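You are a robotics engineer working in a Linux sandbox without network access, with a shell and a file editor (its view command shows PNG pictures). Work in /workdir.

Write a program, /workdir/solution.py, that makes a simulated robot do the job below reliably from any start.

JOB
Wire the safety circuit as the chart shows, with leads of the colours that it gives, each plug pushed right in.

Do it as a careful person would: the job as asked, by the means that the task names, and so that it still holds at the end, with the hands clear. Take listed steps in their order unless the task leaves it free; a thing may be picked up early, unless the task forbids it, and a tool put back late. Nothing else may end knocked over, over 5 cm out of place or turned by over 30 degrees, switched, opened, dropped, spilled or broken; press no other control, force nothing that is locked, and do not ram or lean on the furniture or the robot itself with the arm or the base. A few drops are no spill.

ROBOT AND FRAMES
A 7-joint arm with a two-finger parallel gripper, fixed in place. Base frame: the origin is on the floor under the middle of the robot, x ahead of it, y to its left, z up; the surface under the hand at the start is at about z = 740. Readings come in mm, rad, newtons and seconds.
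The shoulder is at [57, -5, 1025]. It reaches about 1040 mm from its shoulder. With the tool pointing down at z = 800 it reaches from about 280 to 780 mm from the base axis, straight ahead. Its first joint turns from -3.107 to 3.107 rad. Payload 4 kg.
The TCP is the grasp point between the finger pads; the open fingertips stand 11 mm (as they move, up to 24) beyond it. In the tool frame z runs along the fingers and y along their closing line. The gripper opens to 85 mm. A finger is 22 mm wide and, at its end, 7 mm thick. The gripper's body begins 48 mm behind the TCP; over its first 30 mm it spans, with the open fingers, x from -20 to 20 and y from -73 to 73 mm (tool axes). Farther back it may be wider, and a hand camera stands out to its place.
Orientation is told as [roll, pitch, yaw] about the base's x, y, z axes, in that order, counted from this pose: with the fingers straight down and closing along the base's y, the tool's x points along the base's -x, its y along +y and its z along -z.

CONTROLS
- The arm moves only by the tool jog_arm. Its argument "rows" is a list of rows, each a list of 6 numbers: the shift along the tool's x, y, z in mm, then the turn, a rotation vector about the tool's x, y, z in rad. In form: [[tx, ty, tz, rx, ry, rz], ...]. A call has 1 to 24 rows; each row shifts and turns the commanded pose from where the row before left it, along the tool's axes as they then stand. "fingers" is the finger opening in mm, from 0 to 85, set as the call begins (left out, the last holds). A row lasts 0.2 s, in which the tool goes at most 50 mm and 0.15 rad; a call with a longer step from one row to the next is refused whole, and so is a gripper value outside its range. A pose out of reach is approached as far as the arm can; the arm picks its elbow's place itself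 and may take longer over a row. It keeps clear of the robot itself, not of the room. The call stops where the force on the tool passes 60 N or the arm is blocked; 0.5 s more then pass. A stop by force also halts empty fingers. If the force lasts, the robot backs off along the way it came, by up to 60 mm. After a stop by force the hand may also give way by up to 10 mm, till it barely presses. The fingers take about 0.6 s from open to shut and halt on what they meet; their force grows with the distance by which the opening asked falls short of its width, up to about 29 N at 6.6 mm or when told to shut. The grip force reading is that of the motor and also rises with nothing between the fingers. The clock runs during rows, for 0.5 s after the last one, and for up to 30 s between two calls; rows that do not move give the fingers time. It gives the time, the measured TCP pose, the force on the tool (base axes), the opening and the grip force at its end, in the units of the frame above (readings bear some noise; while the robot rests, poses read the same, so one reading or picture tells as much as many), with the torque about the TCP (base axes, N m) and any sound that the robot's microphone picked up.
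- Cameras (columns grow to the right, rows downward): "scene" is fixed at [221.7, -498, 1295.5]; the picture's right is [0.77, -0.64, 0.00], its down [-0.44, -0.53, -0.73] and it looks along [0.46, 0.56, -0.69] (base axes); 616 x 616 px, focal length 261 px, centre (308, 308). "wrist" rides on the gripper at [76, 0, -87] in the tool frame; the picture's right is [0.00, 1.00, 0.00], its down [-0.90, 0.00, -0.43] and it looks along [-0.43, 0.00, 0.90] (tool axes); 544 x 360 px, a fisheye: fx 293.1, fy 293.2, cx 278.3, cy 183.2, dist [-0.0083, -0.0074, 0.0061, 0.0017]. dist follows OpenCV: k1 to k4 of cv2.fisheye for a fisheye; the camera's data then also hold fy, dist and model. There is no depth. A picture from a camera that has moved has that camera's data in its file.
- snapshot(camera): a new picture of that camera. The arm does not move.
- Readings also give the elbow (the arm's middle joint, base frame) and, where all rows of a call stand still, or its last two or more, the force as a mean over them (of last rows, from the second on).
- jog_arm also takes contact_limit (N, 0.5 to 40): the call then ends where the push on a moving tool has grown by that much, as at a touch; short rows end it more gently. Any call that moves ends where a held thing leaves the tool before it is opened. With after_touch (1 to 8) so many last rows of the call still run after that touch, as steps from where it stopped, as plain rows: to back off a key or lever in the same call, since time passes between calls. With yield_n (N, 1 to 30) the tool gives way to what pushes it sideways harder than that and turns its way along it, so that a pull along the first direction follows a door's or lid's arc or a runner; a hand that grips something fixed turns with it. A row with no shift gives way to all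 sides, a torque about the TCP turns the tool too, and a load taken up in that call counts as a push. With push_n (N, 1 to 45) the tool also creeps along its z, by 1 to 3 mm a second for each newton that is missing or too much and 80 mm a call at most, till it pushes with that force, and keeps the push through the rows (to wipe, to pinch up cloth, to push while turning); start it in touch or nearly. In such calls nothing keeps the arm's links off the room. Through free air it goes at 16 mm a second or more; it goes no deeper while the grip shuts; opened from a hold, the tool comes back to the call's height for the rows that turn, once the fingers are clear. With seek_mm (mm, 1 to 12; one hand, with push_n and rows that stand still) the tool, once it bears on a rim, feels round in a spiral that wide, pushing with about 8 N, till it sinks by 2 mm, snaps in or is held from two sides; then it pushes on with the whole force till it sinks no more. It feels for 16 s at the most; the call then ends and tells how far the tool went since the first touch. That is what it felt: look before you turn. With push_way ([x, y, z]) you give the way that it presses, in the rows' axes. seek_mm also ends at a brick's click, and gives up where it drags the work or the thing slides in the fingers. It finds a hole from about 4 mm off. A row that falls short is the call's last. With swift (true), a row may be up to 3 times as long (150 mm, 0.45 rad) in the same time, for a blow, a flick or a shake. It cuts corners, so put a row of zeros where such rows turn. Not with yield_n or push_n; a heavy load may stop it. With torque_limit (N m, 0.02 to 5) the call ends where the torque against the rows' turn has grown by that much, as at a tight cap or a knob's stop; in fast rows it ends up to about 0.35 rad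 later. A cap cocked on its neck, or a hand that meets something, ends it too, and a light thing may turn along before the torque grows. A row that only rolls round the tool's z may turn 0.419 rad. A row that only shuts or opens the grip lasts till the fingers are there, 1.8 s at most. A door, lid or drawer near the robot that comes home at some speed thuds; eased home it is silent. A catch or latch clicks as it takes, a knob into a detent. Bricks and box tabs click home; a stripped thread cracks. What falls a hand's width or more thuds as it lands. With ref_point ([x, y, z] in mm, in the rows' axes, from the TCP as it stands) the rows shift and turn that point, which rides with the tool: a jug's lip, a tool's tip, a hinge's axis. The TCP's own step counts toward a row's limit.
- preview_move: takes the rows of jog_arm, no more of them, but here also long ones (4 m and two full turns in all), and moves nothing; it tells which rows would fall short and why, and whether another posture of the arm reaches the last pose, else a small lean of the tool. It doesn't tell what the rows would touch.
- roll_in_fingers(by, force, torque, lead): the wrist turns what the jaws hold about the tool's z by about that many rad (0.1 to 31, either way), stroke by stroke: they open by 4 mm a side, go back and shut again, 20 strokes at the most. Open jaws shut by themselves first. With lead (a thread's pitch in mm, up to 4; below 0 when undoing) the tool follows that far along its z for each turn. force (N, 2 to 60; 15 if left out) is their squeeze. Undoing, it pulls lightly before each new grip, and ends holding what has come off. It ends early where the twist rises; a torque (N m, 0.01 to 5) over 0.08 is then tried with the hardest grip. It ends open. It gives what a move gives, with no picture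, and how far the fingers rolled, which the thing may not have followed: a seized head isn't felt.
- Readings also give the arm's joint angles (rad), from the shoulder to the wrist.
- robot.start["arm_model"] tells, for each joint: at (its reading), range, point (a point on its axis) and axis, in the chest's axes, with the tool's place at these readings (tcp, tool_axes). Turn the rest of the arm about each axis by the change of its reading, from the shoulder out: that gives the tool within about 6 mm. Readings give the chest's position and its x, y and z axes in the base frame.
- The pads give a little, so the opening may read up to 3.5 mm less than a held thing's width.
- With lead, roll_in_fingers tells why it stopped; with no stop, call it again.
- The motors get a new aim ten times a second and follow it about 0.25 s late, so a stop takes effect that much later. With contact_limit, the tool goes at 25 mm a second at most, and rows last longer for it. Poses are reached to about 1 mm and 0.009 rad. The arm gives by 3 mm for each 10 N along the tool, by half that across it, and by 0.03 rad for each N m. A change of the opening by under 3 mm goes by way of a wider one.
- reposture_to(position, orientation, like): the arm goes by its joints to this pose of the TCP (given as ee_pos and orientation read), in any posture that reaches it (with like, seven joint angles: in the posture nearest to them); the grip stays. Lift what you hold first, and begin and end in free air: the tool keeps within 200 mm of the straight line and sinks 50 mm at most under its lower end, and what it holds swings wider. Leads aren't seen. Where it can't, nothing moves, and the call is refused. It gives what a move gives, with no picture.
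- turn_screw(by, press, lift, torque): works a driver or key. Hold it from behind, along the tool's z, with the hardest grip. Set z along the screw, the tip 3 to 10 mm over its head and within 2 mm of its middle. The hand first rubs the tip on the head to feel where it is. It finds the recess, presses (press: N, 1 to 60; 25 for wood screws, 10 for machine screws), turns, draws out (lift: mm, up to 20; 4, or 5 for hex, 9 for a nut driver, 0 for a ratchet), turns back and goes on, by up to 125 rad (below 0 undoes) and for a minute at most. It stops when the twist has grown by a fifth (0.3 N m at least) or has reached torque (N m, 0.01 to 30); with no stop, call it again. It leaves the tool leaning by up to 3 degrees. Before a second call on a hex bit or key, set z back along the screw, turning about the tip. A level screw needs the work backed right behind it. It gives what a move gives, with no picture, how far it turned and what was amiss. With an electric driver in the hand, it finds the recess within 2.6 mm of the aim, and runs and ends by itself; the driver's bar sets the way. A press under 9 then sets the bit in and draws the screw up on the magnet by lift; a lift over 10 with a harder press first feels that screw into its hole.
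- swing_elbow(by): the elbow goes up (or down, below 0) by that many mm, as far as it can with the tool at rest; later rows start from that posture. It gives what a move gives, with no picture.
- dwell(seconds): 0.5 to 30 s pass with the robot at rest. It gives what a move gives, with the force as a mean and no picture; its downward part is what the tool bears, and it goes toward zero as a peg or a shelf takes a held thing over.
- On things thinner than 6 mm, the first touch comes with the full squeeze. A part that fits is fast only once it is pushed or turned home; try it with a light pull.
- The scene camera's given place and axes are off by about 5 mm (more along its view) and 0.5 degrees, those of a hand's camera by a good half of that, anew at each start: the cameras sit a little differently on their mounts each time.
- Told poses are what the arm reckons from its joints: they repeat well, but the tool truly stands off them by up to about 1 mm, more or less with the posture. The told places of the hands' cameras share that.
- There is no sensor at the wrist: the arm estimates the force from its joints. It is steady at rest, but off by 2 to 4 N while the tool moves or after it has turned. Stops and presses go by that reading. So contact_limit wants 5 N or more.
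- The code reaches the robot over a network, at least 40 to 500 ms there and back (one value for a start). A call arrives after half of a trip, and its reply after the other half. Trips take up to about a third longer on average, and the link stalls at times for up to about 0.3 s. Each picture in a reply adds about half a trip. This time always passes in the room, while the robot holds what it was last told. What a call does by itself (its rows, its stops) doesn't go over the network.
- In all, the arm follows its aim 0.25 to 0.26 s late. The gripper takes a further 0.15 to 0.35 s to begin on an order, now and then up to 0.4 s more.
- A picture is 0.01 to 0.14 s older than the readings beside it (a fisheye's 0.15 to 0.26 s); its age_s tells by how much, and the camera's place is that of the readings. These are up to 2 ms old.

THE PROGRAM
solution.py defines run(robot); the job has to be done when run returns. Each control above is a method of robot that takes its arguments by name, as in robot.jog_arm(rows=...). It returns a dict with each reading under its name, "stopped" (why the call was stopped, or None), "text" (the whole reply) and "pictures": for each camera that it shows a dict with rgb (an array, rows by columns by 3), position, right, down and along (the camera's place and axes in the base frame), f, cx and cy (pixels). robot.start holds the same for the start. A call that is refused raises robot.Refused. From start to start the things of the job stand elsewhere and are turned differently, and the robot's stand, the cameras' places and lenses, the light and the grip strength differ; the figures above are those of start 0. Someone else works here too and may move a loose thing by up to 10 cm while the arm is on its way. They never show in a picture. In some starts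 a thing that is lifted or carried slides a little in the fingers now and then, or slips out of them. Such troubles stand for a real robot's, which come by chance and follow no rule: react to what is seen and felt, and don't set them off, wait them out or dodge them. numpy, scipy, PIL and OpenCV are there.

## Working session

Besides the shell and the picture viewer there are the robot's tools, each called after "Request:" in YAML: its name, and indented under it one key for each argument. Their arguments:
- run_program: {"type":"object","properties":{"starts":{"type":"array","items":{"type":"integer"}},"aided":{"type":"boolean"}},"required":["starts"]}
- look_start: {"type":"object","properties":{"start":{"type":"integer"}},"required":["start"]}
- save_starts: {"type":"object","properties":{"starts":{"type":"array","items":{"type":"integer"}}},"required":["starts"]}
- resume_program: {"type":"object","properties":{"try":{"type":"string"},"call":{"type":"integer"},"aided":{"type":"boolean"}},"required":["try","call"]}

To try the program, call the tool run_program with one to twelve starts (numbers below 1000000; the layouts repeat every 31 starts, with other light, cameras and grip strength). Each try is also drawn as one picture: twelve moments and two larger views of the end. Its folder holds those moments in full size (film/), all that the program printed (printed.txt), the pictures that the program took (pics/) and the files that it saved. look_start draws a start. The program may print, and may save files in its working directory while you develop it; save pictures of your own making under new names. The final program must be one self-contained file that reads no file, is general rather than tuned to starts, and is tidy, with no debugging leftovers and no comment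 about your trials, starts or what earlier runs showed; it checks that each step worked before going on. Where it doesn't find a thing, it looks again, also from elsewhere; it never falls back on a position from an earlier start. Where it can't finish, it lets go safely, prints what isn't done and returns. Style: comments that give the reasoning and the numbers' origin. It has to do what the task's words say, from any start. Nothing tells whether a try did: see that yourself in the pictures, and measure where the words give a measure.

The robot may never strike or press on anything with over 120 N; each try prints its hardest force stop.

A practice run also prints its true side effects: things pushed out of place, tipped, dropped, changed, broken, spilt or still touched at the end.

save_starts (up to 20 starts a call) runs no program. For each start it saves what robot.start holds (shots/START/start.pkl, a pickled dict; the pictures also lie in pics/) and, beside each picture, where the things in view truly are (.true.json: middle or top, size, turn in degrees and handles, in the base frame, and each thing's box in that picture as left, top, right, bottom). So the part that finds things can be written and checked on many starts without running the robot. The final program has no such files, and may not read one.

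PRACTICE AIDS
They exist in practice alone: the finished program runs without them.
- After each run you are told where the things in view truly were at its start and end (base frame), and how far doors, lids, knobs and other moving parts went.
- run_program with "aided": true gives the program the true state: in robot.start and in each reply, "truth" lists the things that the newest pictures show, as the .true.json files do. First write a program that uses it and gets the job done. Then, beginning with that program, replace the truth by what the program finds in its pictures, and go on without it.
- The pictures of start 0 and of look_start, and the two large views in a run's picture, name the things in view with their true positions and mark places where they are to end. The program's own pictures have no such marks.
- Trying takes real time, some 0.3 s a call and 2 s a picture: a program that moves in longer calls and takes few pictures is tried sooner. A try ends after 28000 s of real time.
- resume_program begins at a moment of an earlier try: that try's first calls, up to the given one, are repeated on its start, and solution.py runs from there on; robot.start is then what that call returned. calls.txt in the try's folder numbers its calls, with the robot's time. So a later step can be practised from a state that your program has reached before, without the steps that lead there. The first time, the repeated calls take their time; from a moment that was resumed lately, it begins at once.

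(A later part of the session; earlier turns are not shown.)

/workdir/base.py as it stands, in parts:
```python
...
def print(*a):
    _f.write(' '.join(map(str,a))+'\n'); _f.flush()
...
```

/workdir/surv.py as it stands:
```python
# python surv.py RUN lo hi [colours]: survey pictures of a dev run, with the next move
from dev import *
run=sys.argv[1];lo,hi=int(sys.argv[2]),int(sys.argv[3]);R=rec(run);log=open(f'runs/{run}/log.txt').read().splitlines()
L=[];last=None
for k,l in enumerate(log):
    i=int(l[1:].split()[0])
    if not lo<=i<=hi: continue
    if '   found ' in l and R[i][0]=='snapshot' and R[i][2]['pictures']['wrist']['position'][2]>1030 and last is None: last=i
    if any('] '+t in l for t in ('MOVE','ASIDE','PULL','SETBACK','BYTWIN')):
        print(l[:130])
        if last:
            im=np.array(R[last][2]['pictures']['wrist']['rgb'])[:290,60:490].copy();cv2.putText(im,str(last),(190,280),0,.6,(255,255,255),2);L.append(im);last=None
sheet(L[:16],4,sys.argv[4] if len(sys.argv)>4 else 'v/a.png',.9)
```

Request:
run_program:
  starts: [336,367,398,109,140,86,117,89,73,82,115,87]

```text
start 336: the program ran to its end; ended at 1022 s after 470 calls; force stops 0; side effects: none; picture: runs/022_start336/film.png
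truly, at the start (base frame, mm): red lead middle [462.0, 342.0, 743.0]; red plug middle [568.0, 385.0, 746.0], turned -78.0 degrees; red plug middle [576.0, 346.0, 746.0], turned -78.0 degrees; red lead middle [449.0, 228.0, 745.0]; red plug middle [547.0, 286.0, 746.0], turned -70.0 degrees; red plug middle [562.0, 246.0, 746.0], turned -72.0 degrees; yellow lead middle [442.0, 196.0, 744.0]; yellow plug middle [562.0, 188.0, 746.0], turned -99.0 degrees; yellow plug middle [542.0, 153.0, 746.0], turned -101.0 degrees; yellow lead middle [439.0, -5.0, 743.0]; yellow plug middle [548.0, 28.0, 746.0], turned -83.0 degrees; yellow plug middle [553.0, -11.0, 746.0], turned -83.0 degrees; blue lead middle [465.0, -86.0, 743.0]; blue plug middle [580.0, -74.0, 746.0], turned -94.0 degrees; blue plug middle [577.0, -114.0, 746.0], turned -94.0 degrees; blue lead middle [405.0, -198.0, 744.0]
truly, at the end (base frame, mm): red lead middle [528.0, 203.0, 760.0]; red plug middle [630.0, 289.0, 774.0], turned -90.0 degrees; red plug middle [630.0, 119.0, 774.0], turned -90.0 degrees; red lead middle [534.0, 152.0, 759.0]; red plug middle [630.0, 255.0, 774.0], turned -90.0 degrees; red plug middle [630.0, 51.0, 774.0], turned -90.0 degrees; yellow lead middle [522.0, 143.0, 757.0]; yellow plug middle [630.0, 202.0, 774.0], turned -90.0 degrees; yellow plug middle [630.0, 85.0, 774.0], turned -90.0 degrees; yellow lead middle [530.0, 77.0, 759.0]; yellow plug middle [630.0, 168.0, 774.0], turned -90.0 degrees; yellow plug middle [630.0, -17.0, 774.0], turned -90.0 degrees; blue lead middle [529.0, -76.0, 759.0]; blue plug middle [630.0, 17.0, 774.0], turned -90.0 degrees; blue plug middle [631.0, -168.0, 774.0], turned -90.0 degrees; blue lead middle [557.0, -134.0, 761.0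]
With a blue lead, the fingers did not shut on what they went for.
All wires are made, and each plug was seen to be right in.

start 367: the program ran to its end; ended at 978 s after 461 calls; force stops 0; side effects: none; picture: runs/022_start367/film.png
truly, at the start (base frame, mm): red lead middle [462.0, 342.0, 743.0]; red plug middle [568.0, 385.0, 746.0], turned -78.0 degrees; red plug middle [576.0, 346.0, 746.0], turned -78.0 degrees; red lead middle [449.0, 228.0, 745.0]; red plug middle [547.0, 286.0, 746.0], turned -70.0 degrees; red plug middle [562.0, 246.0, 746.0], turned -72.0 degrees; yellow lead middle [442.0, 196.0, 744.0]; yellow plug middle [562.0, 188.0, 746.0], turned -99.0 degrees; yellow plug middle [542.0, 153.0, 746.0], turned -101.0 degrees; yellow lead middle [439.0, -5.0, 743.0]; yellow plug middle [548.0, 28.0, 746.0], turned -83.0 degrees; yellow plug middle [553.0, -11.0, 746.0], turned -83.0 degrees; blue lead middle [465.0, -86.0, 743.0]; blue plug middle [580.0, -74.0, 746.0], turned -94.0 degrees; blue plug middle [577.0, -114.0, 746.0], turned -94.0 degrees; blue lead middle [405.0, -198.0, 744.0]
truly, at the end (base frame, mm): red lead middle [528.0, 202.0, 761.0]; red plug middle [630.0, 289.0, 774.0], turned -90.0 degrees; red plug middle [630.0, 119.0, 774.0], turned -90.0 degrees; red lead middle [534.0, 152.0, 760.0]; red plug middle [630.0, 255.0, 774.0], turned -90.0 degrees; red plug middle [630.0, 51.0, 774.0], turned -90.0 degrees; yellow lead middle [522.0, 143.0, 758.0]; yellow plug middle [630.0, 202.0, 774.0], turned -90.0 degrees; yellow plug middle [630.0, 85.0, 774.0], turned -90.0 degrees; yellow lead middle [529.0, 77.0, 761.0]; yellow plug middle [630.0, 168.0, 774.0], turned -90.0 degrees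; yellow plug middle [630.0, -17.0, 774.0], turned -90.0 degrees; blue lead middle [529.0, -74.0, 760.0]; blue plug middle [630.0, 17.0, 774.0], turned -90.0 degrees; blue plug middle [631.0, -168.0, 774.0], turned -90.0 degrees; blue lead middle [553.0, -134.0, 760.0]
With a blue lead, the fingers did not shut on what they went for.
All wires are made, and each plug was seen to be right in.

start 398: the program ran to its end; ended at 799 s after 473 calls; force stops 0; side effects: none; picture: runs/022_start398/film.png
truly, at the start (base frame, mm): red lead middle [462.0, 342.0, 743.0]; red plug middle [568.0, 385.0, 746.0], turned -78.0 degrees; red plug middle [576.0, 346.0, 746.0], turned -78.0 degrees; red lead middle [449.0, 228.0, 745.0]; red plug middle [547.0, 286.0, 746.0], turned -70.0 degrees; red plug middle [562.0, 246.0, 746.0], turned -72.0 degrees; yellow lead middle [442.0, 196.0, 744.0]; yellow plug middle [562.0, 188.0, 746.0], turned -99.0 degrees; yellow plug middle [542.0, 153.0, 746.0], turned -101.0 degrees; yellow lead middle [439.0, -5.0, 743.0]; yellow plug middle [548.0, 28.0, 746.0], turned -83.0 degrees; yellow plug middle [553.0, -11.0, 746.0], turned -83.0 degrees; blue lead middle [465.0, -86.0, 743.0]; blue plug middle [580.0, -74.0, 746.0], turned -94.0 degrees; blue plug middle [577.0, -114.0, 746.0], turned -94.0 degrees; blue lead middle [405.0, -198.0, 744.0]
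truly, at the end (base frame, mm): red lead middle [528.0, 202.0, 760.0]; red plug middle [630.0, 289.0, 774.0], turned -90.0 degrees; red plug middle [630.0, 119.0, 774.0], turned -90.0 degrees; red lead middle [533.0, 152.0, 759.0]; red plug middle [630.0, 255.0, 774.0], turned -90.0 degrees; red plug middle [630.0, 51.0, 774.0], turned -90.0 degrees; yellow lead middle [522.0, 143.0, 758.0]; yellow plug middle [630.0, 202.0, 774.0], turned -90.0 degrees; yellow plug middle [630.0, 85.0, 774.0], turned -90.0 degrees; yellow lead middle [529.0, 77.0, 761.0]; yellow plug middle [630.0, 168.0, 774.0], turned -90.0 degrees; yellow plug middle [631.0, -17.0, 774.0], turned -90.0 degrees; blue lead middle [529.0, -74.0, 760.0]; blue plug middle [630.0, 17.0, 774.0], turned -90.0 degrees; blue plug middle [631.0, -168.0, 774.0], turned -90.0 degrees; blue lead middle [556.0, -134.0, 761.0]
All wires are made, and each plug was seen to be right in.

start 109: the program ran to its end; ended at 970 s after 573 calls; force stops 0; side effects: none; picture: runs/022_start109/film.png
truly, at the start (base frame, mm): red lead middle [503.0, 417.0, 743.0]; red plug middle [617.0, 409.0, 746.0], turned -104.0 degrees; red plug middle [607.0, 371.0, 746.0], turned -104.0 degrees; red lead middle [453.0, 300.0, 743.0]; red plug middle [563.0, 328.0, 746.0], turned -86.0 degrees; red plug middle [566.0, 288.0, 746.0], turned -86.0 degrees; yellow lead middle [469.0, 199.0, 743.0]; yellow plug middle [580.0, 230.0, 746.0], turned -85.0 degrees; yellow plug middle [583.0, 190.0, 746.0], turned -85.0 degrees; yellow lead middle [477.0, 57.0, 744.0]; yellow plug middle [572.0, 118.0, 746.0], turned -64.0 degrees; yellow plug middle [577.0, 105.0, 746.0], turned -59.0 degrees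; blue lead middle [506.0, 11.0, 744.0]; blue plug middle [624.0, 0.0, 746.0], turned -101.0 degrees; blue plug middle [606.0, -38.0, 746.0], turned -104.0 degrees; blue lead middle [447.0, -138.0, 743.0]
truly, at the end (base frame, mm): red lead middle [577.0, 253.0, 761.0]; red plug middle [680.0, 339.0, 774.0], turned -90.0 degrees; red plug middle [680.0, 169.0, 774.0], turned -90.0 degrees; red lead middle [582.0, 202.0, 763.0]; red plug middle [680.0, 305.0, 774.0], turned -90.0 degrees; red plug middle [680.0, 101.0, 774.0], turned -90.0 degrees; yellow lead middle [572.0, 193.0, 758.0]; yellow plug middle [680.0, 252.0, 774.0], turned -90.0 degrees; yellow plug middle [680.0, 135.0, 774.0], turned -90.0 degrees; yellow lead middle [589.0, 113.0, 757.0]; yellow plug middle [680.0, 218.0, 774.0], turned -90.0 degrees; yellow plug middle [680.0, 33.0, 774.0], turned -90.0 degrees; blue lead middle [580.0, -22.0, 755.0]; blue plug middle [680.0, 67.0, 774.0], turned -90.0 degrees; blue plug middle [680.0, -118.0, 774.0], turned -90.0 degrees; blue lead middle [573.0, -99.0, 768.0]
All wires are made, and each plug was seen to be right in.

start 140: the program ran to its end; ended at 1086 s after 613 calls; force stops 0; side effects: none; picture: runs/022_start140/film.png
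truly, at the start (base frame, mm): red lead middle [503.0, 417.0, 743.0]; red plug middle [617.0, 409.0, 746.0], turned -104.0 degrees; red plug middle [607.0, 371.0, 746.0], turned -104.0 degrees; red lead middle [453.0, 300.0, 743.0]; red plug middle [563.0, 328.0, 746.0], turned -86.0 degrees; red plug middle [566.0, 288.0, 746.0], turned -86.0 degrees; yellow lead middle [469.0, 199.0, 743.0]; yellow plug middle [580.0, 230.0, 746.0], turned -85.0 degrees; yellow plug middle [583.0, 190.0, 746.0], turned -85.0 degrees; yellow lead middle [477.0, 57.0, 744.0]; yellow plug middle [572.0, 118.0, 746.0], turned -64.0 degrees; yellow plug middle [577.0, 105.0, 746.0], turned -59.0 degrees; blue lead middle [506.0, 11.0, 744.0]; blue plug middle [624.0, 0.0, 746.0], turned -101.0 degrees; blue plug middle [606.0, -38.0, 746.0], turned -104.0 degrees; blue lead middle [447.0, -138.0, 743.0]
truly, at the end (base frame, mm): red lead middle [577.0, 253.0, 761.0]; red plug middle [680.0, 339.0, 774.0], turned -90.0 degrees; red plug middle [680.0, 169.0, 774.0], turned -90.0 degrees; red lead middle [583.0, 203.0, 763.0]; red plug middle [680.0, 305.0, 774.0], turned -90.0 degrees; red plug middle [680.0, 101.0, 774.0], turned -90.0 degrees; yellow lead middle [572.0, 193.0, 758.0]; yellow plug middle [680.0, 252.0, 774.0], turned -90.0 degrees; yellow plug middle [680.0, 135.0, 774.0], turned -90.0 degrees; yellow lead middle [586.0, 117.0, 757.0]; yellow plug middle [680.0, 218.0, 774.0], turned -90.0 degrees; yellow plug middle [680.0, 33.0, 774.0], turned -90.0 degrees; blue lead middle [581.0, -24.0, 755.0]; blue plug middle [680.0, 67.0, 774.0], turned -90.0 degrees; blue plug middle [681.0, -118.0, 774.0], turned -90.0 degrees; blue lead middle [573.0, -98.0, 768.0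]
With a yellow lead, the fingers did not shut on what they went for.
All wires are made, and each plug was seen to be right in.

start 86: the program ran to its end; ended at 943 s after 555 calls; force stops 0; side effects: none; picture: runs/022_start86/film.png
truly, at the start (base frame, mm): red lead middle [413.0, 341.0, 743.0]; red plug middle [526.0, 359.0, 746.0], turned -91.0 degrees; red plug middle [525.0, 319.0, 746.0], turned -91.0 degrees; red lead middle [497.0, 284.0, 743.0]; red plug middle [608.0, 307.0, 746.0], turned -88.0 degrees; red plug middle [610.0, 267.0, 746.0], turned -88.0 degrees; yellow lead middle [435.0, 104.0, 743.0]; yellow plug middle [530.0, 168.0, 746.0], turned -66.0 degrees; yellow plug middle [546.0, 132.0, 746.0], turned -66.0 degrees; yellow lead middle [472.0, -29.0, 744.0]; yellow plug middle [556.0, 50.0, 747.0], turned -59.0 degrees; yellow plug middle [576.0, 17.0, 747.0], turned -57.0 degrees; blue lead middle [483.0, 3.0, 746.0]; blue plug middle [591.0, -41.0, 746.0], turned -121.0 degrees; blue plug middle [567.0, -75.0, 746.0], turned -127.0 degrees; blue lead middle [508.0, -186.0, 743.0]
truly, at the end (base frame, mm): red lead middle [578.0, 204.0, 758.0]; red plug middle [680.0, 289.0, 774.0], turned -90.0 degrees; red plug middle [680.0, 119.0, 774.0], turned -90.0 degrees; red lead middle [584.0, 153.0, 759.0]; red plug middle [680.0, 255.0, 774.0], turned -90.0 degrees; red plug middle [680.0, 51.0, 774.0], turned -90.0 degrees; yellow lead middle [574.0, 146.0, 760.0]; yellow plug middle [680.0, 202.0, 774.0], turned -90.0 degrees; yellow plug middle [680.0, 85.0, 774.0], turned -90.0 degrees; yellow lead middle [580.0, 76.0, 758.0]; yellow plug middle [680.0, 168.0, 774.0], turned -90.0 degrees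; yellow plug middle [680.0, -17.0, 774.0], turned -90.0 degrees; blue lead middle [580.0, -76.0, 758.0]; blue plug middle [680.0, 17.0, 774.0], turned -90.0 degrees; blue plug middle [681.0, -168.0, 774.0], turned -90.0 degrees; blue lead middle [577.0, -127.0, 760.0]
With a blue lead, a finger came down on something.
All wires are made, and each plug was seen to be right in.

start 117: the program ran to its end; ended at 969 s after 514 calls; force stops 0; side effects: none; picture: runs/022_start117/film.png
truly, at the start (base frame, mm): red lead middle [413.0, 341.0, 743.0]; red plug middle [526.0, 359.0, 746.0], turned -91.0 degrees; red plug middle [525.0, 319.0, 746.0], turned -91.0 degrees; red lead middle [497.0, 284.0, 743.0]; red plug middle [608.0, 307.0, 746.0], turned -88.0 degrees; red plug middle [610.0, 267.0, 746.0], turned -88.0 degrees; yellow lead middle [435.0, 104.0, 743.0]; yellow plug middle [530.0, 168.0, 746.0], turned -66.0 degrees; yellow plug middle [546.0, 132.0, 746.0], turned -66.0 degrees; yellow lead middle [472.0, -29.0, 744.0]; yellow plug middle [556.0, 50.0, 747.0], turned -59.0 degrees; yellow plug middle [576.0, 17.0, 747.0], turned -57.0 degrees; blue lead middle [483.0, 3.0, 746.0]; blue plug middle [591.0, -41.0, 746.0], turned -121.0 degrees; blue plug middle [567.0, -75.0, 746.0], turned -127.0 degrees; blue lead middle [508.0, -186.0, 743.0]
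truly, at the end (base frame, mm): red lead middle [578.0, 204.0, 758.0]; red plug middle [680.0, 289.0, 774.0], turned -90.0 degrees; red plug middle [680.0, 119.0, 774.0], turned -90.0 degrees; red lead middle [584.0, 153.0, 759.0]; red plug middle [680.0, 255.0, 774.0], turned -90.0 degrees; red plug middle [680.0, 51.0, 774.0], turned -90.0 degrees; yellow lead middle [572.0, 145.0, 759.0]; yellow plug middle [680.0, 202.0, 774.0], turned -90.0 degrees; yellow plug middle [680.0, 85.0, 774.0], turned -90.0 degrees; yellow lead middle [581.0, 77.0, 760.0]; yellow plug middle [680.0, 168.0, 774.0], turned -90.0 degrees; yellow plug middle [681.0, -17.0, 774.0], turned -90.0 degrees; blue lead middle [580.0, -76.0, 758.0]; blue plug middle [680.0, 17.0, 774.0], turned -90.0 degrees; blue plug middle [681.0, -168.0, 774.0], turned -90.0 degrees; blue lead middle [574.0, -129.0, 759.0]
All wires are made, and each plug was seen to be right in.

start 89: the program ran to its end; ended at 925 s after 515 calls; force stops 0; side effects: none; picture: runs/022_start89/film.png
truly, at the start (base frame, mm): red lead middle [586.0, 534.0, 743.0]; red plug middle [698.0, 554.0, 746.0], turned -90.0 degrees; red plug middle [698.0, 514.0, 746.0], turned -90.0 degrees; red lead middle [429.0, 347.0, 748.0]; red plug middle [534.0, 393.0, 750.0], turned 119.0 degrees; red plug middle [533.0, 357.0, 746.0], turned 87.0 degrees; yellow lead middle [496.0, 377.0, 743.0]; yellow plug middle [608.0, 356.0, 746.0], turned -109.0 degrees; yellow plug middle [594.0, 319.0, 746.0], turned -113.0 degrees; yellow lead middle [475.0, 155.0, 743.0]; yellow plug middle [582.0, 197.0, 746.0], turned -79.0 degrees; yellow plug middle [589.0, 158.0, 746.0], turned -79.0 degrees; blue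 lead middle [456.0, 62.0, 745.0]; blue plug middle [559.0, 110.0, 746.0], turned -78.0 degrees; blue plug middle [574.0, 64.0, 746.0], turned -82.0 degrees; blue lead middle [499.0, 14.0, 743.0]
truly, at the end (base frame, mm): red lead middle [577.0, 354.0, 760.0]; red plug middle [680.0, 439.0, 774.0], turned -90.0 degrees; red plug middle [680.0, 269.0, 774.0], turned -90.0 degrees; red lead middle [587.0, 306.0, 766.0]; red plug middle [680.0, 201.0, 774.0], turned 90.0 degrees; red plug middle [680.0, 405.0, 774.0], turned 90.0 degrees; yellow lead middle [572.0, 291.0, 758.0]; yellow plug middle [680.0, 352.0, 774.0], turned -90.0 degrees; yellow plug middle [680.0, 235.0, 774.0], turned -90.0 degrees; yellow lead middle [579.0, 228.0, 763.0]; yellow plug middle [680.0, 318.0, 774.0], turned -90.0 degrees; yellow plug middle [680.0, 133.0, 774.0], turned -90.0 degrees; blue lead middle [579.0, 73.0, 759.0]; blue plug middle [680.0, 167.0, 774.0], turned -90.0 degrees; blue plug middle [680.0, -18.0, 774.0], turned -90.0 degrees; blue lead middle [572.0, 8.0, 757.0]
All wires are made, and each plug was seen to be right in.

start 73: the program ran to its end; ended at 1049 s after 590 calls; force stops 0; side effects: none; picture: runs/022_start73/film.png
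truly, at the start (base frame, mm): red lead middle [554.0, 371.0, 743.0]; red plug middle [655.0, 318.0, 746.0], turned -128.0 degrees; red plug middle [631.0, 286.0, 746.0], turned -128.0 degrees; red lead middle [523.0, 212.0, 743.0]; red plug middle [637.0, 219.0, 746.0], turned -97.0 degrees; red plug middle [632.0, 179.0, 746.0], turned -97.0 degrees; yellow lead middle [477.0, 119.0, 743.0]; yellow plug middle [589.0, 139.0, 746.0], turned -90.0 degrees; yellow plug middle [589.0, 99.0, 746.0], turned -90.0 degrees; yellow lead middle [474.0, -74.0, 743.0]; yellow plug middle [575.0, -19.0, 746.0], turned -73.0 degrees; yellow plug middle [588.0, -57.0, 747.0], turned -74.0 degrees; blue lead middle [519.0, -96.0, 744.0]; blue plug middle [637.0, -113.0, 746.0], turned -108.0 degrees; blue plug middle [615.0, -151.0, 746.0], turned -104.0 degrees; blue lead middle [509.0, -215.0, 743.0]
truly, at the end (base frame, mm): red lead middle [577.0, 153.0, 781.0]; red plug middle [680.0, 239.0, 774.0], turned -90.0 degrees; red plug middle [680.0, 69.0, 774.0], turned -90.0 degrees; red lead middle [582.0, 105.0, 778.0]; red plug middle [680.0, 205.0, 774.0], turned -90.0 degrees; red plug middle [680.0, 2.0, 774.0], turned -91.0 degrees; yellow lead middle [579.0, 99.0, 771.0]; yellow plug middle [680.0, 152.0, 774.0], turned -90.0 degrees; yellow plug middle [680.0, 35.0, 774.0], turned -90.0 degrees; yellow lead middle [585.0, 13.0, 758.0]; yellow plug middle [680.0, 118.0, 774.0], turned -90.0 degrees; yellow plug middle [681.0, -67.0, 774.0], turned -90.0 degrees; blue lead middle [580.0, -127.0, 760.0]; blue plug middle [680.0, -33.0, 774.0], turned -90.0 degrees; blue plug middle [681.0, -218.0, 774.0], turned -90.0 degrees; blue lead middle [572.0, -192.0, 759.0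]
With a yellow lead, a finger came down on something.
All wires are made, and each plug was seen to be right in.

start 82: the program ran to its end; ended at 861 s after 472 calls; force stops 0; side effects: none; picture: runs/022_start82/film.png
truly, at the start (base frame, mm): red lead middle [382.0, 453.0, 743.0]; red plug middle [495.0, 467.0, 746.0], turned -93.0 degrees; red plug middle [493.0, 427.0, 746.0], turned -93.0 degrees; red lead middle [384.0, 292.0, 743.0]; red plug middle [479.0, 355.0, 746.0], turned -67.0 degrees; red plug middle [495.0, 319.0, 746.0], turned -67.0 degrees; yellow lead middle [482.0, 254.0, 743.0]; yellow plug middle [581.0, 313.0, 746.0], turned -70.0 degrees; yellow plug middle [595.0, 275.0, 746.0], turned -70.0 degrees; yellow lead middle [448.0, 127.0, 743.0]; yellow plug middle [531.0, 205.0, 746.0], turned -60.0 degrees; yellow plug middle [554.0, 171.0, 746.0], turned -58.0 degrees; blue lead middle [439.0, 123.0, 746.0]; blue plug middle [549.0, 96.0, 747.0], turned -113.0 degrees; blue plug middle [537.0, 60.0, 747.0], turned -116.0 degrees; blue lead middle [477.0, 2.0, 743.0]
truly, at the end (base frame, mm): red lead middle [528.0, 303.0, 759.0]; red plug middle [630.0, 389.0, 774.0], turned -90.0 degrees; red plug middle [630.0, 219.0, 774.0], turned -90.0 degrees; red lead middle [533.0, 253.0, 759.0]; red plug middle [630.0, 355.0, 774.0], turned -90.0 degrees; red plug middle [630.0, 151.0, 774.0], turned -90.0 degrees; yellow lead middle [524.0, 248.0, 760.0]; yellow plug middle [630.0, 302.0, 774.0], turned -90.0 degrees; yellow plug middle [630.0, 185.0, 774.0], turned -90.0 degrees; yellow lead middle [530.0, 176.0, 757.0]; yellow plug middle [630.0, 268.0, 774.0], turned -90.0 degrees; yellow plug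 middle [630.0, 83.0, 774.0], turned -90.0 degrees; blue lead middle [529.0, 23.0, 760.0]; blue plug middle [630.0, 117.0, 774.0], turned -90.0 degrees; blue plug middle [630.0, -68.0, 774.0], turned -90.0 degrees; blue lead middle [522.0, -49.0, 759.0]
All wires are made, and each plug was seen to be right in.

start 115: the program ran to its end; ended at 819 s after 478 calls; force stops 0; side effects: none; picture: runs/022_start115/film.png
truly, at the start (base frame, mm): red lead middle [626.0, 453.0, 743.0]; red plug middle [736.0, 424.0, 746.0], turned -115.0 degrees; red plug middle [719.0, 388.0, 746.0], turned -115.0 degrees; red lead middle [515.0, 291.0, 743.0]; red plug middle [629.0, 282.0, 746.0], turned -105.0 degrees; red plug middle [619.0, 243.0, 746.0], turned -105.0 degrees; yellow lead middle [472.0, 201.0, 743.0]; yellow plug middle [583.0, 172.0, 746.0], turned -115.0 degrees; yellow plug middle [566.0, 136.0, 746.0], turned -115.0 degrees; yellow lead middle [453.0, 16.0, 743.0]; yellow plug middle [559.0, 59.0, 746.0], turned -79.0 degrees; yellow plug middle [567.0, 19.0, 746.0], turned -79.0 degrees; blue lead middle [490.0, -75.0, 743.0]; blue plug middle [604.0, -62.0, 746.0], turned -94.0 degrees; blue plug middle [602.0, -102.0, 746.0], turned -94.0 degrees; blue lead middle [460.0, -209.0, 746.0]
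truly, at the end (base frame, mm): red lead middle [577.0, 204.0, 759.0]; red plug middle [680.0, 289.0, 774.0], turned -90.0 degrees; red plug middle [679.0, 119.0, 774.0], turned -90.0 degrees; red lead middle [584.0, 153.0, 758.0]; red plug middle [680.0, 255.0, 774.0], turned -90.0 degrees; red plug middle [680.0, 51.0, 774.0], turned -90.0 degrees; yellow lead middle [572.0, 143.0, 758.0]; yellow plug middle [680.0, 202.0, 774.0], turned -90.0 degrees; yellow plug middle [680.0, 85.0, 774.0], turned -90.0 degrees; yellow lead middle [579.0, 77.0, 762.0]; yellow plug middle [680.0, 168.0, 774.0], turned -90.0 degrees; yellow plug middle [681.0, -17.0, 774.0], turned -90.0 degrees; blue lead middle [578.0, -76.0, 767.0]; blue plug middle [680.0, 17.0, 774.0], turned -90.0 degrees; blue plug middle [681.0, -168.0, 774.0], turned -90.0 degrees; blue lead middle [594.0, -117.0, 764.0]
All wires are made, and each plug was seen to be right in.

start 87: the program ran to its end; ended at 1017 s after 600 calls; force stops 0; side effects: none; picture: runs/022_start87/film.png
truly, at the start (base frame, mm): red lead middle [556.0, 393.0, 743.0]; red plug middle [667.0, 420.0, 746.0], turned -86.0 degrees; red plug middle [669.0, 380.0, 746.0], turned -86.0 degrees; red lead middle [448.0, 248.0, 743.0]; red plug middle [561.0, 269.0, 746.0], turned -90.0 degrees; red plug middle [561.0, 229.0, 746.0], turned -90.0 degrees; yellow lead middle [488.0, 133.0, 745.0]; yellow plug middle [587.0, 190.0, 746.0], turned -69.0 degrees; yellow plug middle [600.0, 155.0, 747.0], turned -69.0 degrees; yellow lead middle [491.0, 115.0, 745.0]; yellow plug middle [601.0, 89.0, 746.0], turned -116.0 degrees; yellow plug middle [588.0, 51.0, 746.0], turned -113.0 degrees; blue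 lead middle [483.0, -90.0, 743.0]; blue plug middle [593.0, -57.0, 746.0], turned -83.0 degrees; blue plug middle [598.0, -96.0, 746.0], turned -83.0 degrees; blue lead middle [530.0, -208.0, 744.0]
truly, at the end (base frame, mm): red lead middle [578.0, 201.0, 759.0]; red plug middle [680.0, 289.0, 774.0], turned -90.0 degrees; red plug middle [680.0, 119.0, 774.0], turned -90.0 degrees; red lead middle [584.0, 153.0, 759.0]; red plug middle [680.0, 255.0, 774.0], turned -90.0 degrees; red plug middle [680.0, 51.0, 774.0], turned -90.0 degrees; yellow lead middle [597.0, 134.0, 757.0]; yellow plug middle [680.0, 202.0, 774.0], turned -89.0 degrees; yellow plug middle [680.0, 85.0, 774.0], turned -90.0 degrees; yellow lead middle [595.0, 83.0, 765.0]; yellow plug middle [680.0, 168.0, 774.0], turned -90.0 degrees; yellow plug middle [680.0, -17.0, 774.0], turned -90.0 degrees; blue lead middle [577.0, -78.0, 769.0]; blue plug middle [680.0, 17.0, 774.0], turned -90.0 degrees; blue plug middle [681.0, -168.0, 774.0], turned -90.0 degrees; blue lead middle [593.0, -118.0, 764.0]
With a yellow lead, a finger came down on something.
All wires are made, and each plug was seen to be right in.
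```

```bash
cd /workdir; cat > sq.py <<'E'
import sys,glob,re
for d in sorted(sum([glob.glob('runs/'+p+'*') for p in sys.argv[1:]],[]),key=lambda d:(int(d.split('start')[1])%31,d)):
    o=[]
    for l in open(d+'/log.txt'):
        w=l.split()
        if w[2]=='MOVE': o.append(w[3][0]+w[-1]+'?')
        elif w[2]=='PUSH' and o[-1][-1]=='?': o[-1]=o[-1][:-1]
        elif w[2]=='ASIDE': o.append('(%s)'%w[3][0])
        elif w[2]=='PULL': o.append('PULL'+w[0][1:])
        elif w[2]=='SETBACK': o.append('!')
    print(int(d.split('start')[1])%31,d[5:].replace('start',''),' '.join(o))
E
python sq.py 022
```

```text
11 022_73 (y) y3 y8? PULL77 y8? PULL100 y8? PULL124 y8? PULL148 y8? PULL171 y8? PULL194 ! y8 (b) b12 b7 y5 y2 r6 r1 b10 b13 g9 g14 r4 r0 g11 g15
16 022_109 b12 b7 (y) y3? PULL103 y3 y8? PULL150 y8? PULL173 y8 (b) (b) g9 g14 g11 g15 y5 y2 r6 r1 r4 r0 b10 b13? PULL523 b13
16 022_140 b12 b7 (y) y3? PULL114 y3 y8? PULL161 y8? ! y8? (y) y3 y8 (b) (b) g9 g14 g11 g15 y5 y2 r6 r1 r4 r0 b10 b13? PULL562 b13
20 022_82 (y) (b) y8 y3 b13 b10 b12 b7 g9 g14 r6 r1 r4 r0 y2 y5? PULL373 y5 g11 g15
22 022_115 (b) b10 b13 (b) PULL122 g9 g14 y5 y2 r6 r1 r4 r0 y3 y8 b7 b12 g11 g15
24 022_117 (b) (b) b12 b7 (y) y3? PULL143 y3? PULL165 y3 y8 b10 b13 g9 g14 r6 r1 r4 r0 y2 y5 g11 g15
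24 022_86 (b) b12 b7 (y) y3? PULL119 y3 y8 b10 b13? ! b13? PULL225 b13 g9 g14 r6 r1 r4 r0 y2? PULL411 y2 y5? PULL458 y5 g11 g15
25 022_87 (y) y5? PULL57 y5? PULL83 y5? PULL106 ! y5 y2 y5 y3 y8? PULL218 y8 (b) b10 b13 g9 g14 r6 r1 r4 r0 b7 b12 g11 g15 g14
26 022_336 y5 y2 r6 r1 (b) ! PULL164 b10 b13 g9 g14 y3 y8 r4 r0 b12 b7 g11 g15
26 022_367 y5 y2 r6 r1 (b) ! PULL163 b10 b13 g9 g14 y3 y8 r4 r0 b7 b12 g11 g15
26 022_398 y5 y2 r6 r1 (b) PULL152 b10 b13 (b) g9 g14 y3 y8 r4 r0 b7 b12 g11 g15
27 022_89 y5 y2 r6 r1? PULL109 r1 (b) b10 b13 (y) b12 b7 g9 g14 r4 r4 r0 y2 y3 y8 g11 g15
```

```bash
cd /workdir && python surv.py 022_start73 15 230 v/a.png | cut -c1-110; python surv.py 022_start87 15 240 v/b.png | cut -c1-110; python -c "
from PIL import Image
a=Image.open('v/a.png');b=Image.open('v/b.png');c=Image.new('RGB',(a.width,a.height+b.height));c.paste(a,(0,0));c.paste(b,(0,a.height));c.save('v/c.png')"
```

```text
[37 61] ASIDE yellow [-107.54, 149.06, 6.19] -> [-235.0, 149.14, 7.5]
[43 74] MOVE yellow [-120.05, 28.38, 6.57] -> 3
[65 115] MOVE yellow [-88.83, -18.48, 6.56] -> 8
[77 131] PULL yellow 5 crowding 6.5 shift [-126.77, -0.26, 0.0] turn 0.78
[88 154] MOVE yellow [-196.9, 22.96, 6.54] -> 8
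[100 172] PULL yellow 13 crowding 0.5 shift [-4.38, -3.16, 0.0] turn 1.5
[112 193] MOVE yellow [-184.34, 79.72, 6.56] -> 8
[124 210] PULL yellow 13 crowding 0.42 shift [-4.02, 1.18, 0.0] turn 1.13
[136 233] MOVE yellow [-178.29, 105.1, 6.57] -> 8
[148 250] PULL yellow 21 crowding 0.5 shift [-5.56, 1.07, 0.0] turn 1.5
[159 274] MOVE yellow [-169.13, 125.15, 6.56] -> 8
[171 292] PULL yellow 21 crowding 0.0 shift [-5.37, -0.94, 0.0] turn 1.5
[182 314] MOVE yellow [-161.38, 149.93, 6.59] -> 8
[194 331] PULL yellow 13 crowding 39.28 shift [-22.79, 2.25, 0.0] turn 0.2
[199 340] SETBACK a finger came down on something
[203 345] MOVE yellow [-160.56, 148.59, 6.57] -> 8
[35 56] ASIDE yellow [-95.43, 90.74, 6.48] -> [-235.0, 122.17, 7.5]
[45 76] MOVE yellow [-227.87, 154.95, 6.49] -> 5
[57 91] PULL yellow 17 crowding 6.03 shift [8.18, 78.74, 0.0] turn -0.51
[71 117] MOVE yellow [-223.37, 163.62, 6.51] -> 5
[83 132] PULL yellow 15 crowding 0.08 shift [12.53, 53.17, 0.0] turn 0.1
[94 152] MOVE yellow [-232.43, 174.4, 6.59] -> 5
[106 166] PULL yellow 11 crowding 45.5 shift [-9.15, 27.23, 0.0] turn 0.53
[109 173] SETBACK a finger came down on something
[113 178] MOVE yellow [-232.67, 174.98, 6.59] -> 5
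[142 231] MOVE yellow [-123.3, 25.04, 6.55] -> 2
[164 273] MOVE yellow [-21.28, 85.0, 34.0] -> 5
[181 301] MOVE yellow [-178.29, 47.59, 6.56] -> 3
[206 347] MOVE yellow [-196.83, 66.29, 6.54] -> 8
[218 363] PULL yellow 5 crowding 0.0 shift [-116.21, -43.82, 0.0] turn 1.5
[228 387] MOVE yellow [-241.55, 86.91, 6.54] -> 8
```

View /workdir/v/c.png

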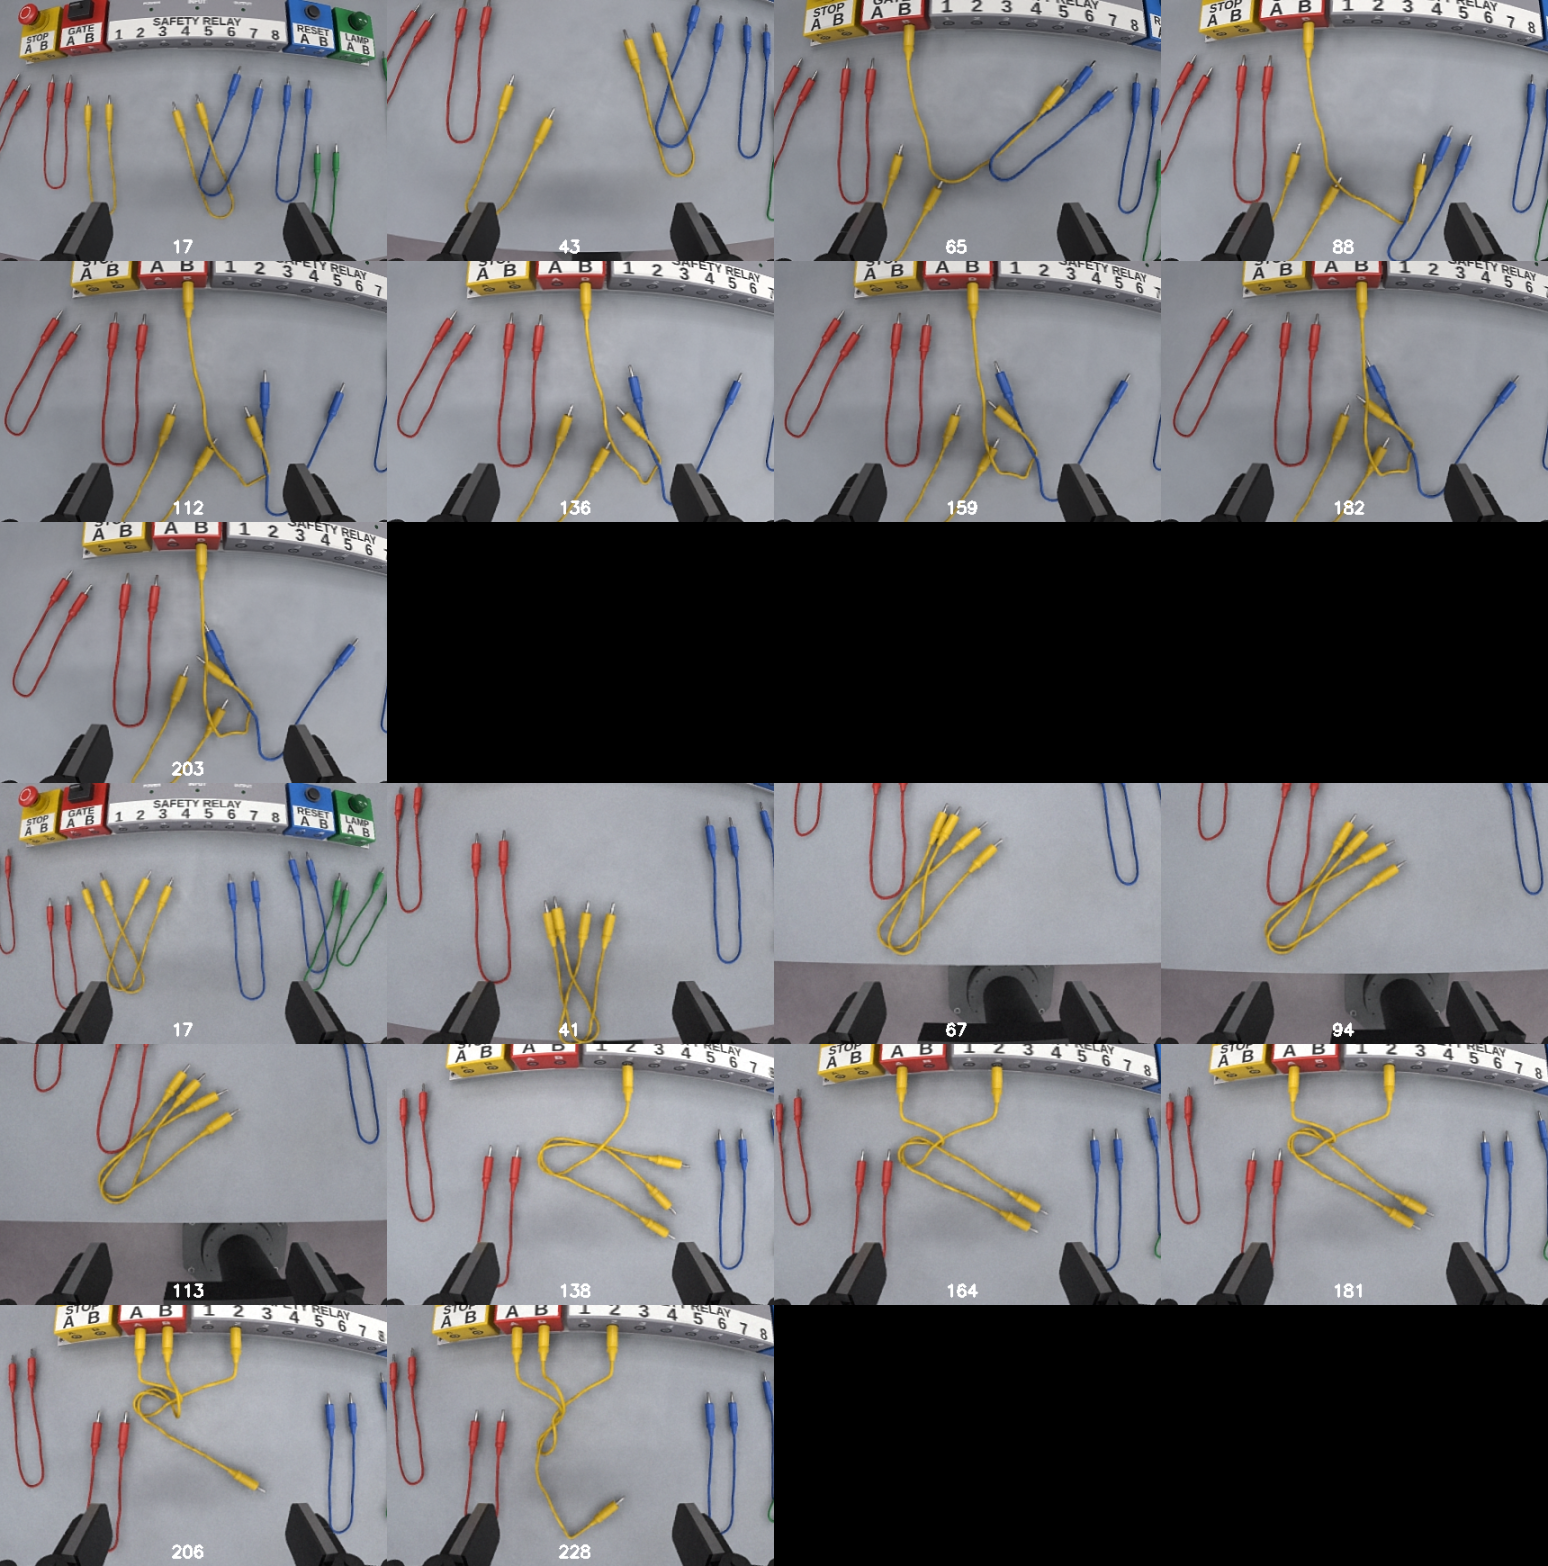

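```bash
cd /workdir && cat > t19.py <<'E'
import sys,glob,re
R=[]
for d in sorted(sum([glob.glob('runs/'+p+'*') for p in sys.argv[1:]],[])):
    L=[l for l in open(d+'/log.txt').read().splitlines() if l.split()[2].isupper()]
    for k,l in enumerate(L):
        m=re.search(r"GRASP \((\d+), 'opening', ([\d.]+), 'crowding', (\d+)",l)
        if not m or int(m[3])<8: continue
        n=[]
        for x in L[k+1:]:
            w=x.split()[2]
            if w in('PAIR','PULL','MEASURE','SEATED'):break
            n.append(x)
        if not n or n[0].split()[2] not in('TOUCH','CLOSED'): continue
        t=[round(eval(re.search(r'TOUCH (\[.*?\])',x)[1])[2],1) for x in n if 'TOUCH' in x];g=[re.search(r'gap ([\d.]+)',x)[1] for x in n if 'CLOSED' in x]
        res=[x.split('SETBACK')[1][:28] for x in n if 'SETBACK' in x] or ['ok '+('push' if any('PUSH' in x for x in n) else 'aside')]
        R.append((int(m[3]),d[5:].replace('start',''),l.split()[0][1:],m[2],t,g,res[0],'INJ'*any('INJECT' in x for x in n)))
for r in sorted(R): print(*r)
E
python t19.py 009 010 011 012 02
```

```text
8 010_3109 207 22.0 [3.8] ['12.9'] ok push 
8 010_3109 427 23.0 [] ['12.9'] ok push 
8 011_0 406 20.5 [] ['12.1'] ok push 
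8 021_40 262 23.0 [] ['12.0']  the plug cannot be pushed h 
8 022_87 187 21.0 [] ['12.9'] ok push 
9 009_9 345 21.0 [] ['12.0'] ok push 
9 010_3109 230 23.0 [] ['12.5'] ok push 
9 010_44 272 23.0 [] ['12.8'] ok push 
9 010_46 236 21.0 [3.9] ['12.5'] ok push 
10 011_9 302 23.0 [] ['12.4']  the plug snagged or was los INJ
10 012_13 794 23.0 [] ['12.8']  the plug slipped out on the INJ
10 012_6 828 23.0 [] ['12.7'] ok push 
10 021_78 204 20.5 [] ['12.0'] ok push 
11 010_42 357 23.0 [] ['11.9'] ok push 
11 011_9 537 20.5 [] ['12.0'] ok push 
11 021_181 617 23.0 [] ['12.0'] ok push 
11 021_40 283 21.0 [] ['12.0'] ok push 
12 020_47 188 20.0 [] ['12.0'] ok push 
12 021_83 229 22.0 [] ['11.9'] ok push 
13 012_1 614 22.0 [] ['12.8']  the plug slipped out on the INJ
13 012_9 365 21.5 [] ['13.1']  the plug slipped out on the INJ
13 020_119 659 21.0 [] ['12.0'] ok push 
14 009_4 81 23.0 [] ['12.7'] ok aside 
14 020_47 264 22.5 [7.7] []  a finger came down on somet 
16 010_3109 404 23.0 [] ['12.1'] ok push 
16 011_1 31 23.0 [] ['12.8'] ok aside 
16 012_14 303 23.0 [] ['12.4']  the plug slipped out on the INJ
16 021_78 295 21.5 [13.2] []  a finger came down on somet 
17 012_1 332 21.0 [] ['0.0']  the fingers did not shut on 
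17 012_11 204 20.0 [] ['12.7'] ok push 
17 020_47 519 23.0 [] ['12.5'] ok push 
17 021_243 441 23.0 [5.3] []  a finger came down on somet 
17 022_109 191 21.5 [] ['12.2'] ok push 
18 012_9 870 23.0 [] ['12.0']  the plug slipped out on the INJ
18 021_78 280 22.0 [] ['0.0']  the fingers did not shut on 
18 022_117 437 23.0 [] ['12.3'] ok push 
19 022_140 177 21.0 [] ['0.0']  the fingers did not shut on 
20 012_13 814 22.0 [] ['12.8']  the plug slipped out on the INJ
20 021_181 640 22.0 [] ['12.8'] ok push 
20 022_89 317 23.0 [] ['12.8'] ok push 
24 022_140 192 21.0 [] ['12.5'] ok aside 
36 021_40 218 18.5 [] ['12.9'] ok push 
40 012_1 468 20.0 [] ['12.8'] ok aside 
46 020_47 300 19.5 [] ['12.5'] ok aside 
49 021_181 599 21.0 [] ['12.4'] ok aside 
51 022_73 209 18.5 [] ['12.8'] ok push 
60 022_87 119 17.0 [3.8] ['12.3'] ok push 
61 020_57 423 18.5 [1.7] ['12.1'] ok push 
67 021_78 310 20.0 [] ['12.4'] ok aside 
126 021_274 382 21.5 [3.4] ['2.8']  the fingers did not shut on 
166 021_181 539 22.5 [] ['12.4'] ok aside 
```

```bash
cd /workdir && for d in runs/009* runs/010* runs/02*; do s=$(grep "GRASP" $d/log.txt | python -c "
import sys,re
o=[]
for l in sys.stdin:
    m=re.search(r\"'crowding', (\d+)\",l)
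    if not m: o.append(l.split()[0][1:]+':N')
    elif int(m[1])>20: o.append(l.split()[0][1:]+':'+m[1])
print(' '.join(o))"); [ -n "$s" ] && echo "${d#runs/} $s"; done
```

```text
009_start1 31:87
009_start10 171:158
009_start2 169:28
009_start9 47:246 134:189 158:26
010_start3109 380:129
010_start42 150:28
010_start43 355:39
010_start45 331:101
020_start119 216:25 308:34 345:228 368:189 392:27 439:N 445:N 492:32 515:44 538:43
020_start150 218:28 308:25 331:108
020_start47 212:49 218:73 277:42 300:46 411:42 472:36 497:75
020_start52 418:129
020_start53 294:34
020_start55 345:90 351:110 398:45
020_start57 219:28 310:23 332:N 353:34 401:62 407:46 423:61 446:23
020_start58 114:112 203:26 209:76
020_start88 214:33 304:44 328:133
021_start181 215:28 332:112 338:52 360:149 366:68 391:57 397:80 422:109 445:133 493:23 516:136 539:166 556:91 599:49
021_start212 220:31 333:39 339:100 390:259 415:N 440:N 462:N 482:N 502:N 519:75 543:42 565:N 584:N 603:N 627:N 648:N 668:N 687:N 707:N 728:N
021_start243 220:22 335:223 341:108 373:N 395:46 419:22
021_start274 214:31 331:43 337:76 362:116 382:126 396:106
021_start305 221:21 337:85
021_start40 199:40 218:36 243:49
021_start78 227:60 233:75 310:67 417:47 439:53
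021_start83 403:29
022_start109 91:49 97:70 144:30 167:44 517:75
022_start115 94:100 116:66
022_start117 131:59 137:83 159:39
022_start140 102:48 108:72 155:27 192:24 556:108
022_start398 146:31
022_start73 71:48 94:40 118:29 142:24 165:23 188:44 209:51
022_start82 367:41
022_start86 107:69 113:62 452:40
022_start87 51:99 77:105 100:101 119:60 212:N
022_start89 103:120
```

```bash
cd /workdir && grep "SEATED yellow 5\|SEATED green 14" runs/022_start87/log.txt | cut -c1-140; awk '{i=substr($1,2)+0} i>=119&&i<=138' runs/022_start87/log.txt | grep -v "  \. " | cut -c1-170; grep "SEATED red 4" runs/022_start89/log.txt | cut -c1-140; n=$(grep "SEATED red 4" runs/022_start89/log.txt | head -1 | sed 's/^\[\([0-9]*\).*/\1/'); awk -v n=$n '{i=substr($1,2)+0} i>=n-14&&i<=n' runs/022_start89/log.txt | grep -v "  \. " | cut -c1-170
```

```text
[136 222] SEATED yellow 5 [-4.78, 0.59, 0.51] [(4.7, 1.0), (4.8, 1.0), (4.8, 0.97)]
[179 299] SEATED yellow 5 [0.05, 0.5, 0.55] [(-0.1, 0.97), (1.1, 1.0), (1.9, 0.93)]
[360 613] SEATED green 14 [-1.46, 0.24, 0.13] [(0.2, 0.96), (1.5, 1.0), (1.7, 1.0)]
[555 957] SEATED yellow 5 [0.18, 0.52, 0.6] [(-0.2, 0.94), (1.0, 1.0), (2.2, 0.87)]
[565 967] SEATED green 14 [-1.89, 0.95, 0.08] [(0.6, 1.0), (1.9, 1.0), (2.2, 0.99)]
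[582 995] SEATED green 14 [-1.32, 0.27, 0.11] [(0.1, 0.97), (1.3, 1.0), (1.6, 1.0)]
[588 1003] SEATED yellow 5 [-1.08, 0.4, 0.55] [(-0.2, 0.94), (1.1, 0.97), (2.2, 0.88)]
[598 1013] SEATED green 14 [-1.27, 0.6, 0.13] [(-0.0, 0.97), (1.3, 1.0), (1.6, 1.0)]
[119 186]    found yellow [(2.0, [447.0, 154.0, 750.0], -62), (1.99, [461.0, 175.0, 748.0], -42), (1.96, [418.0, 136.0, 748.0], -55), (1.96, [472.0, 192.0, 748.0], -33), 
[119 186] MEASURE yellow [463.67, 172.7, 747.69] -41.58 -1.15 support 1.0 moved 0.78
[119 186] GRASP (28, 'opening', 17.0, 'crowding', 60, 'lean', [0.08, 0.0])
[122 193] TOUCH [0.51, -0.82, 3.75]
[123 194] CLOSED [-0.49, -0.02, 3.85] gap 12.3 F [-1.0, 1.2, 1.0]
[123 194] UNHOOK
[126 210] INHAND [0.68, -0.0, -0.23] tip [0.68, -0.0, 0.14] climb 0.44 yaw -0.15 support 0.88 centre [650.92, 85.14, 774.76]
[130 215] PROBE 0 0 tip [7.32, 0.45, -0.88] F [-6.2, 2.2, -0.6]
[131 217] PUSH 7 tip [12.21, 0.54, -1.44] F [-23.5, -0.8, 7.3] 
[136 222] SEATED yellow 5 [-4.78, 0.59, 0.51] [(4.7, 1.0), (4.8, 1.0), (4.8, 0.97)]
[138 225]    found yellow [(1.98, [570.0, 26.0, 747.0], -99), (1.98, [479.0, 38.0, 747.0], -121), (1.95, [521.0, 35.0, 747.0], -132), (1.23, [594.0, 175.0, 747.0], 91)]
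[138 225] PAIR yellow [(5, [672.0, 85.0], 0), (None, [570.0, 26.0], -99), (None, [479.0, 38.0], -121), (None, [521.0, 35.0], -132)] [([(0, 1, 3), (2, 3, 3)], 0.0), ([(0, 
[336 617] SEATED red 4 [-4.42, -0.14, 0.43] [(4.3, 1.0), (4.4, 1.0), (4.5, 1.0)]
[353 647] SEATED red 4 [0.16, -0.03, 0.47] [(-0.2, 1.0), (-0.1, 0.97), (1.7, 0.92)]
[503 909] SEATED red 4 [-0.03, -0.14, 0.52] [(0.0, 1.0), (0.1, 1.0), (1.7, 0.91)]
[323 585] CLOSED [0.1, -0.66, -0.11] gap 12.8 F [-1.1, 1.0, 1.3]
[323 585] UNHOOK
[326 602] INHAND [1.56, -0.11, 1.22] tip [-0.75, -0.13, -10.74] climb -21.76 yaw 0.47 support 0.53 centre [652.86, 269.71, 773.86]
[328 606] PROBE 0 0 tip [6.9, -0.03, -0.43] F [-4.0, 1.0, 1.6]
[329 608] PUSH 7 tip [11.05, 0.21, -4.72] F [-21.3, -2.1, 5.8] 
[330 610] PUSH 11 tip [13.38, 0.02, -5.68] F [-24.3, -2.2, 6.0] 
[331 611] PUSH 15 tip [15.5, -0.28, -6.38] F [-26.3, -2.2, 6.1] 
[336 617] SEATED red 4 [-4.42, -0.14, 0.43] [(4.3, 1.0), (4.4, 1.0), (4.5, 1.0)]
```

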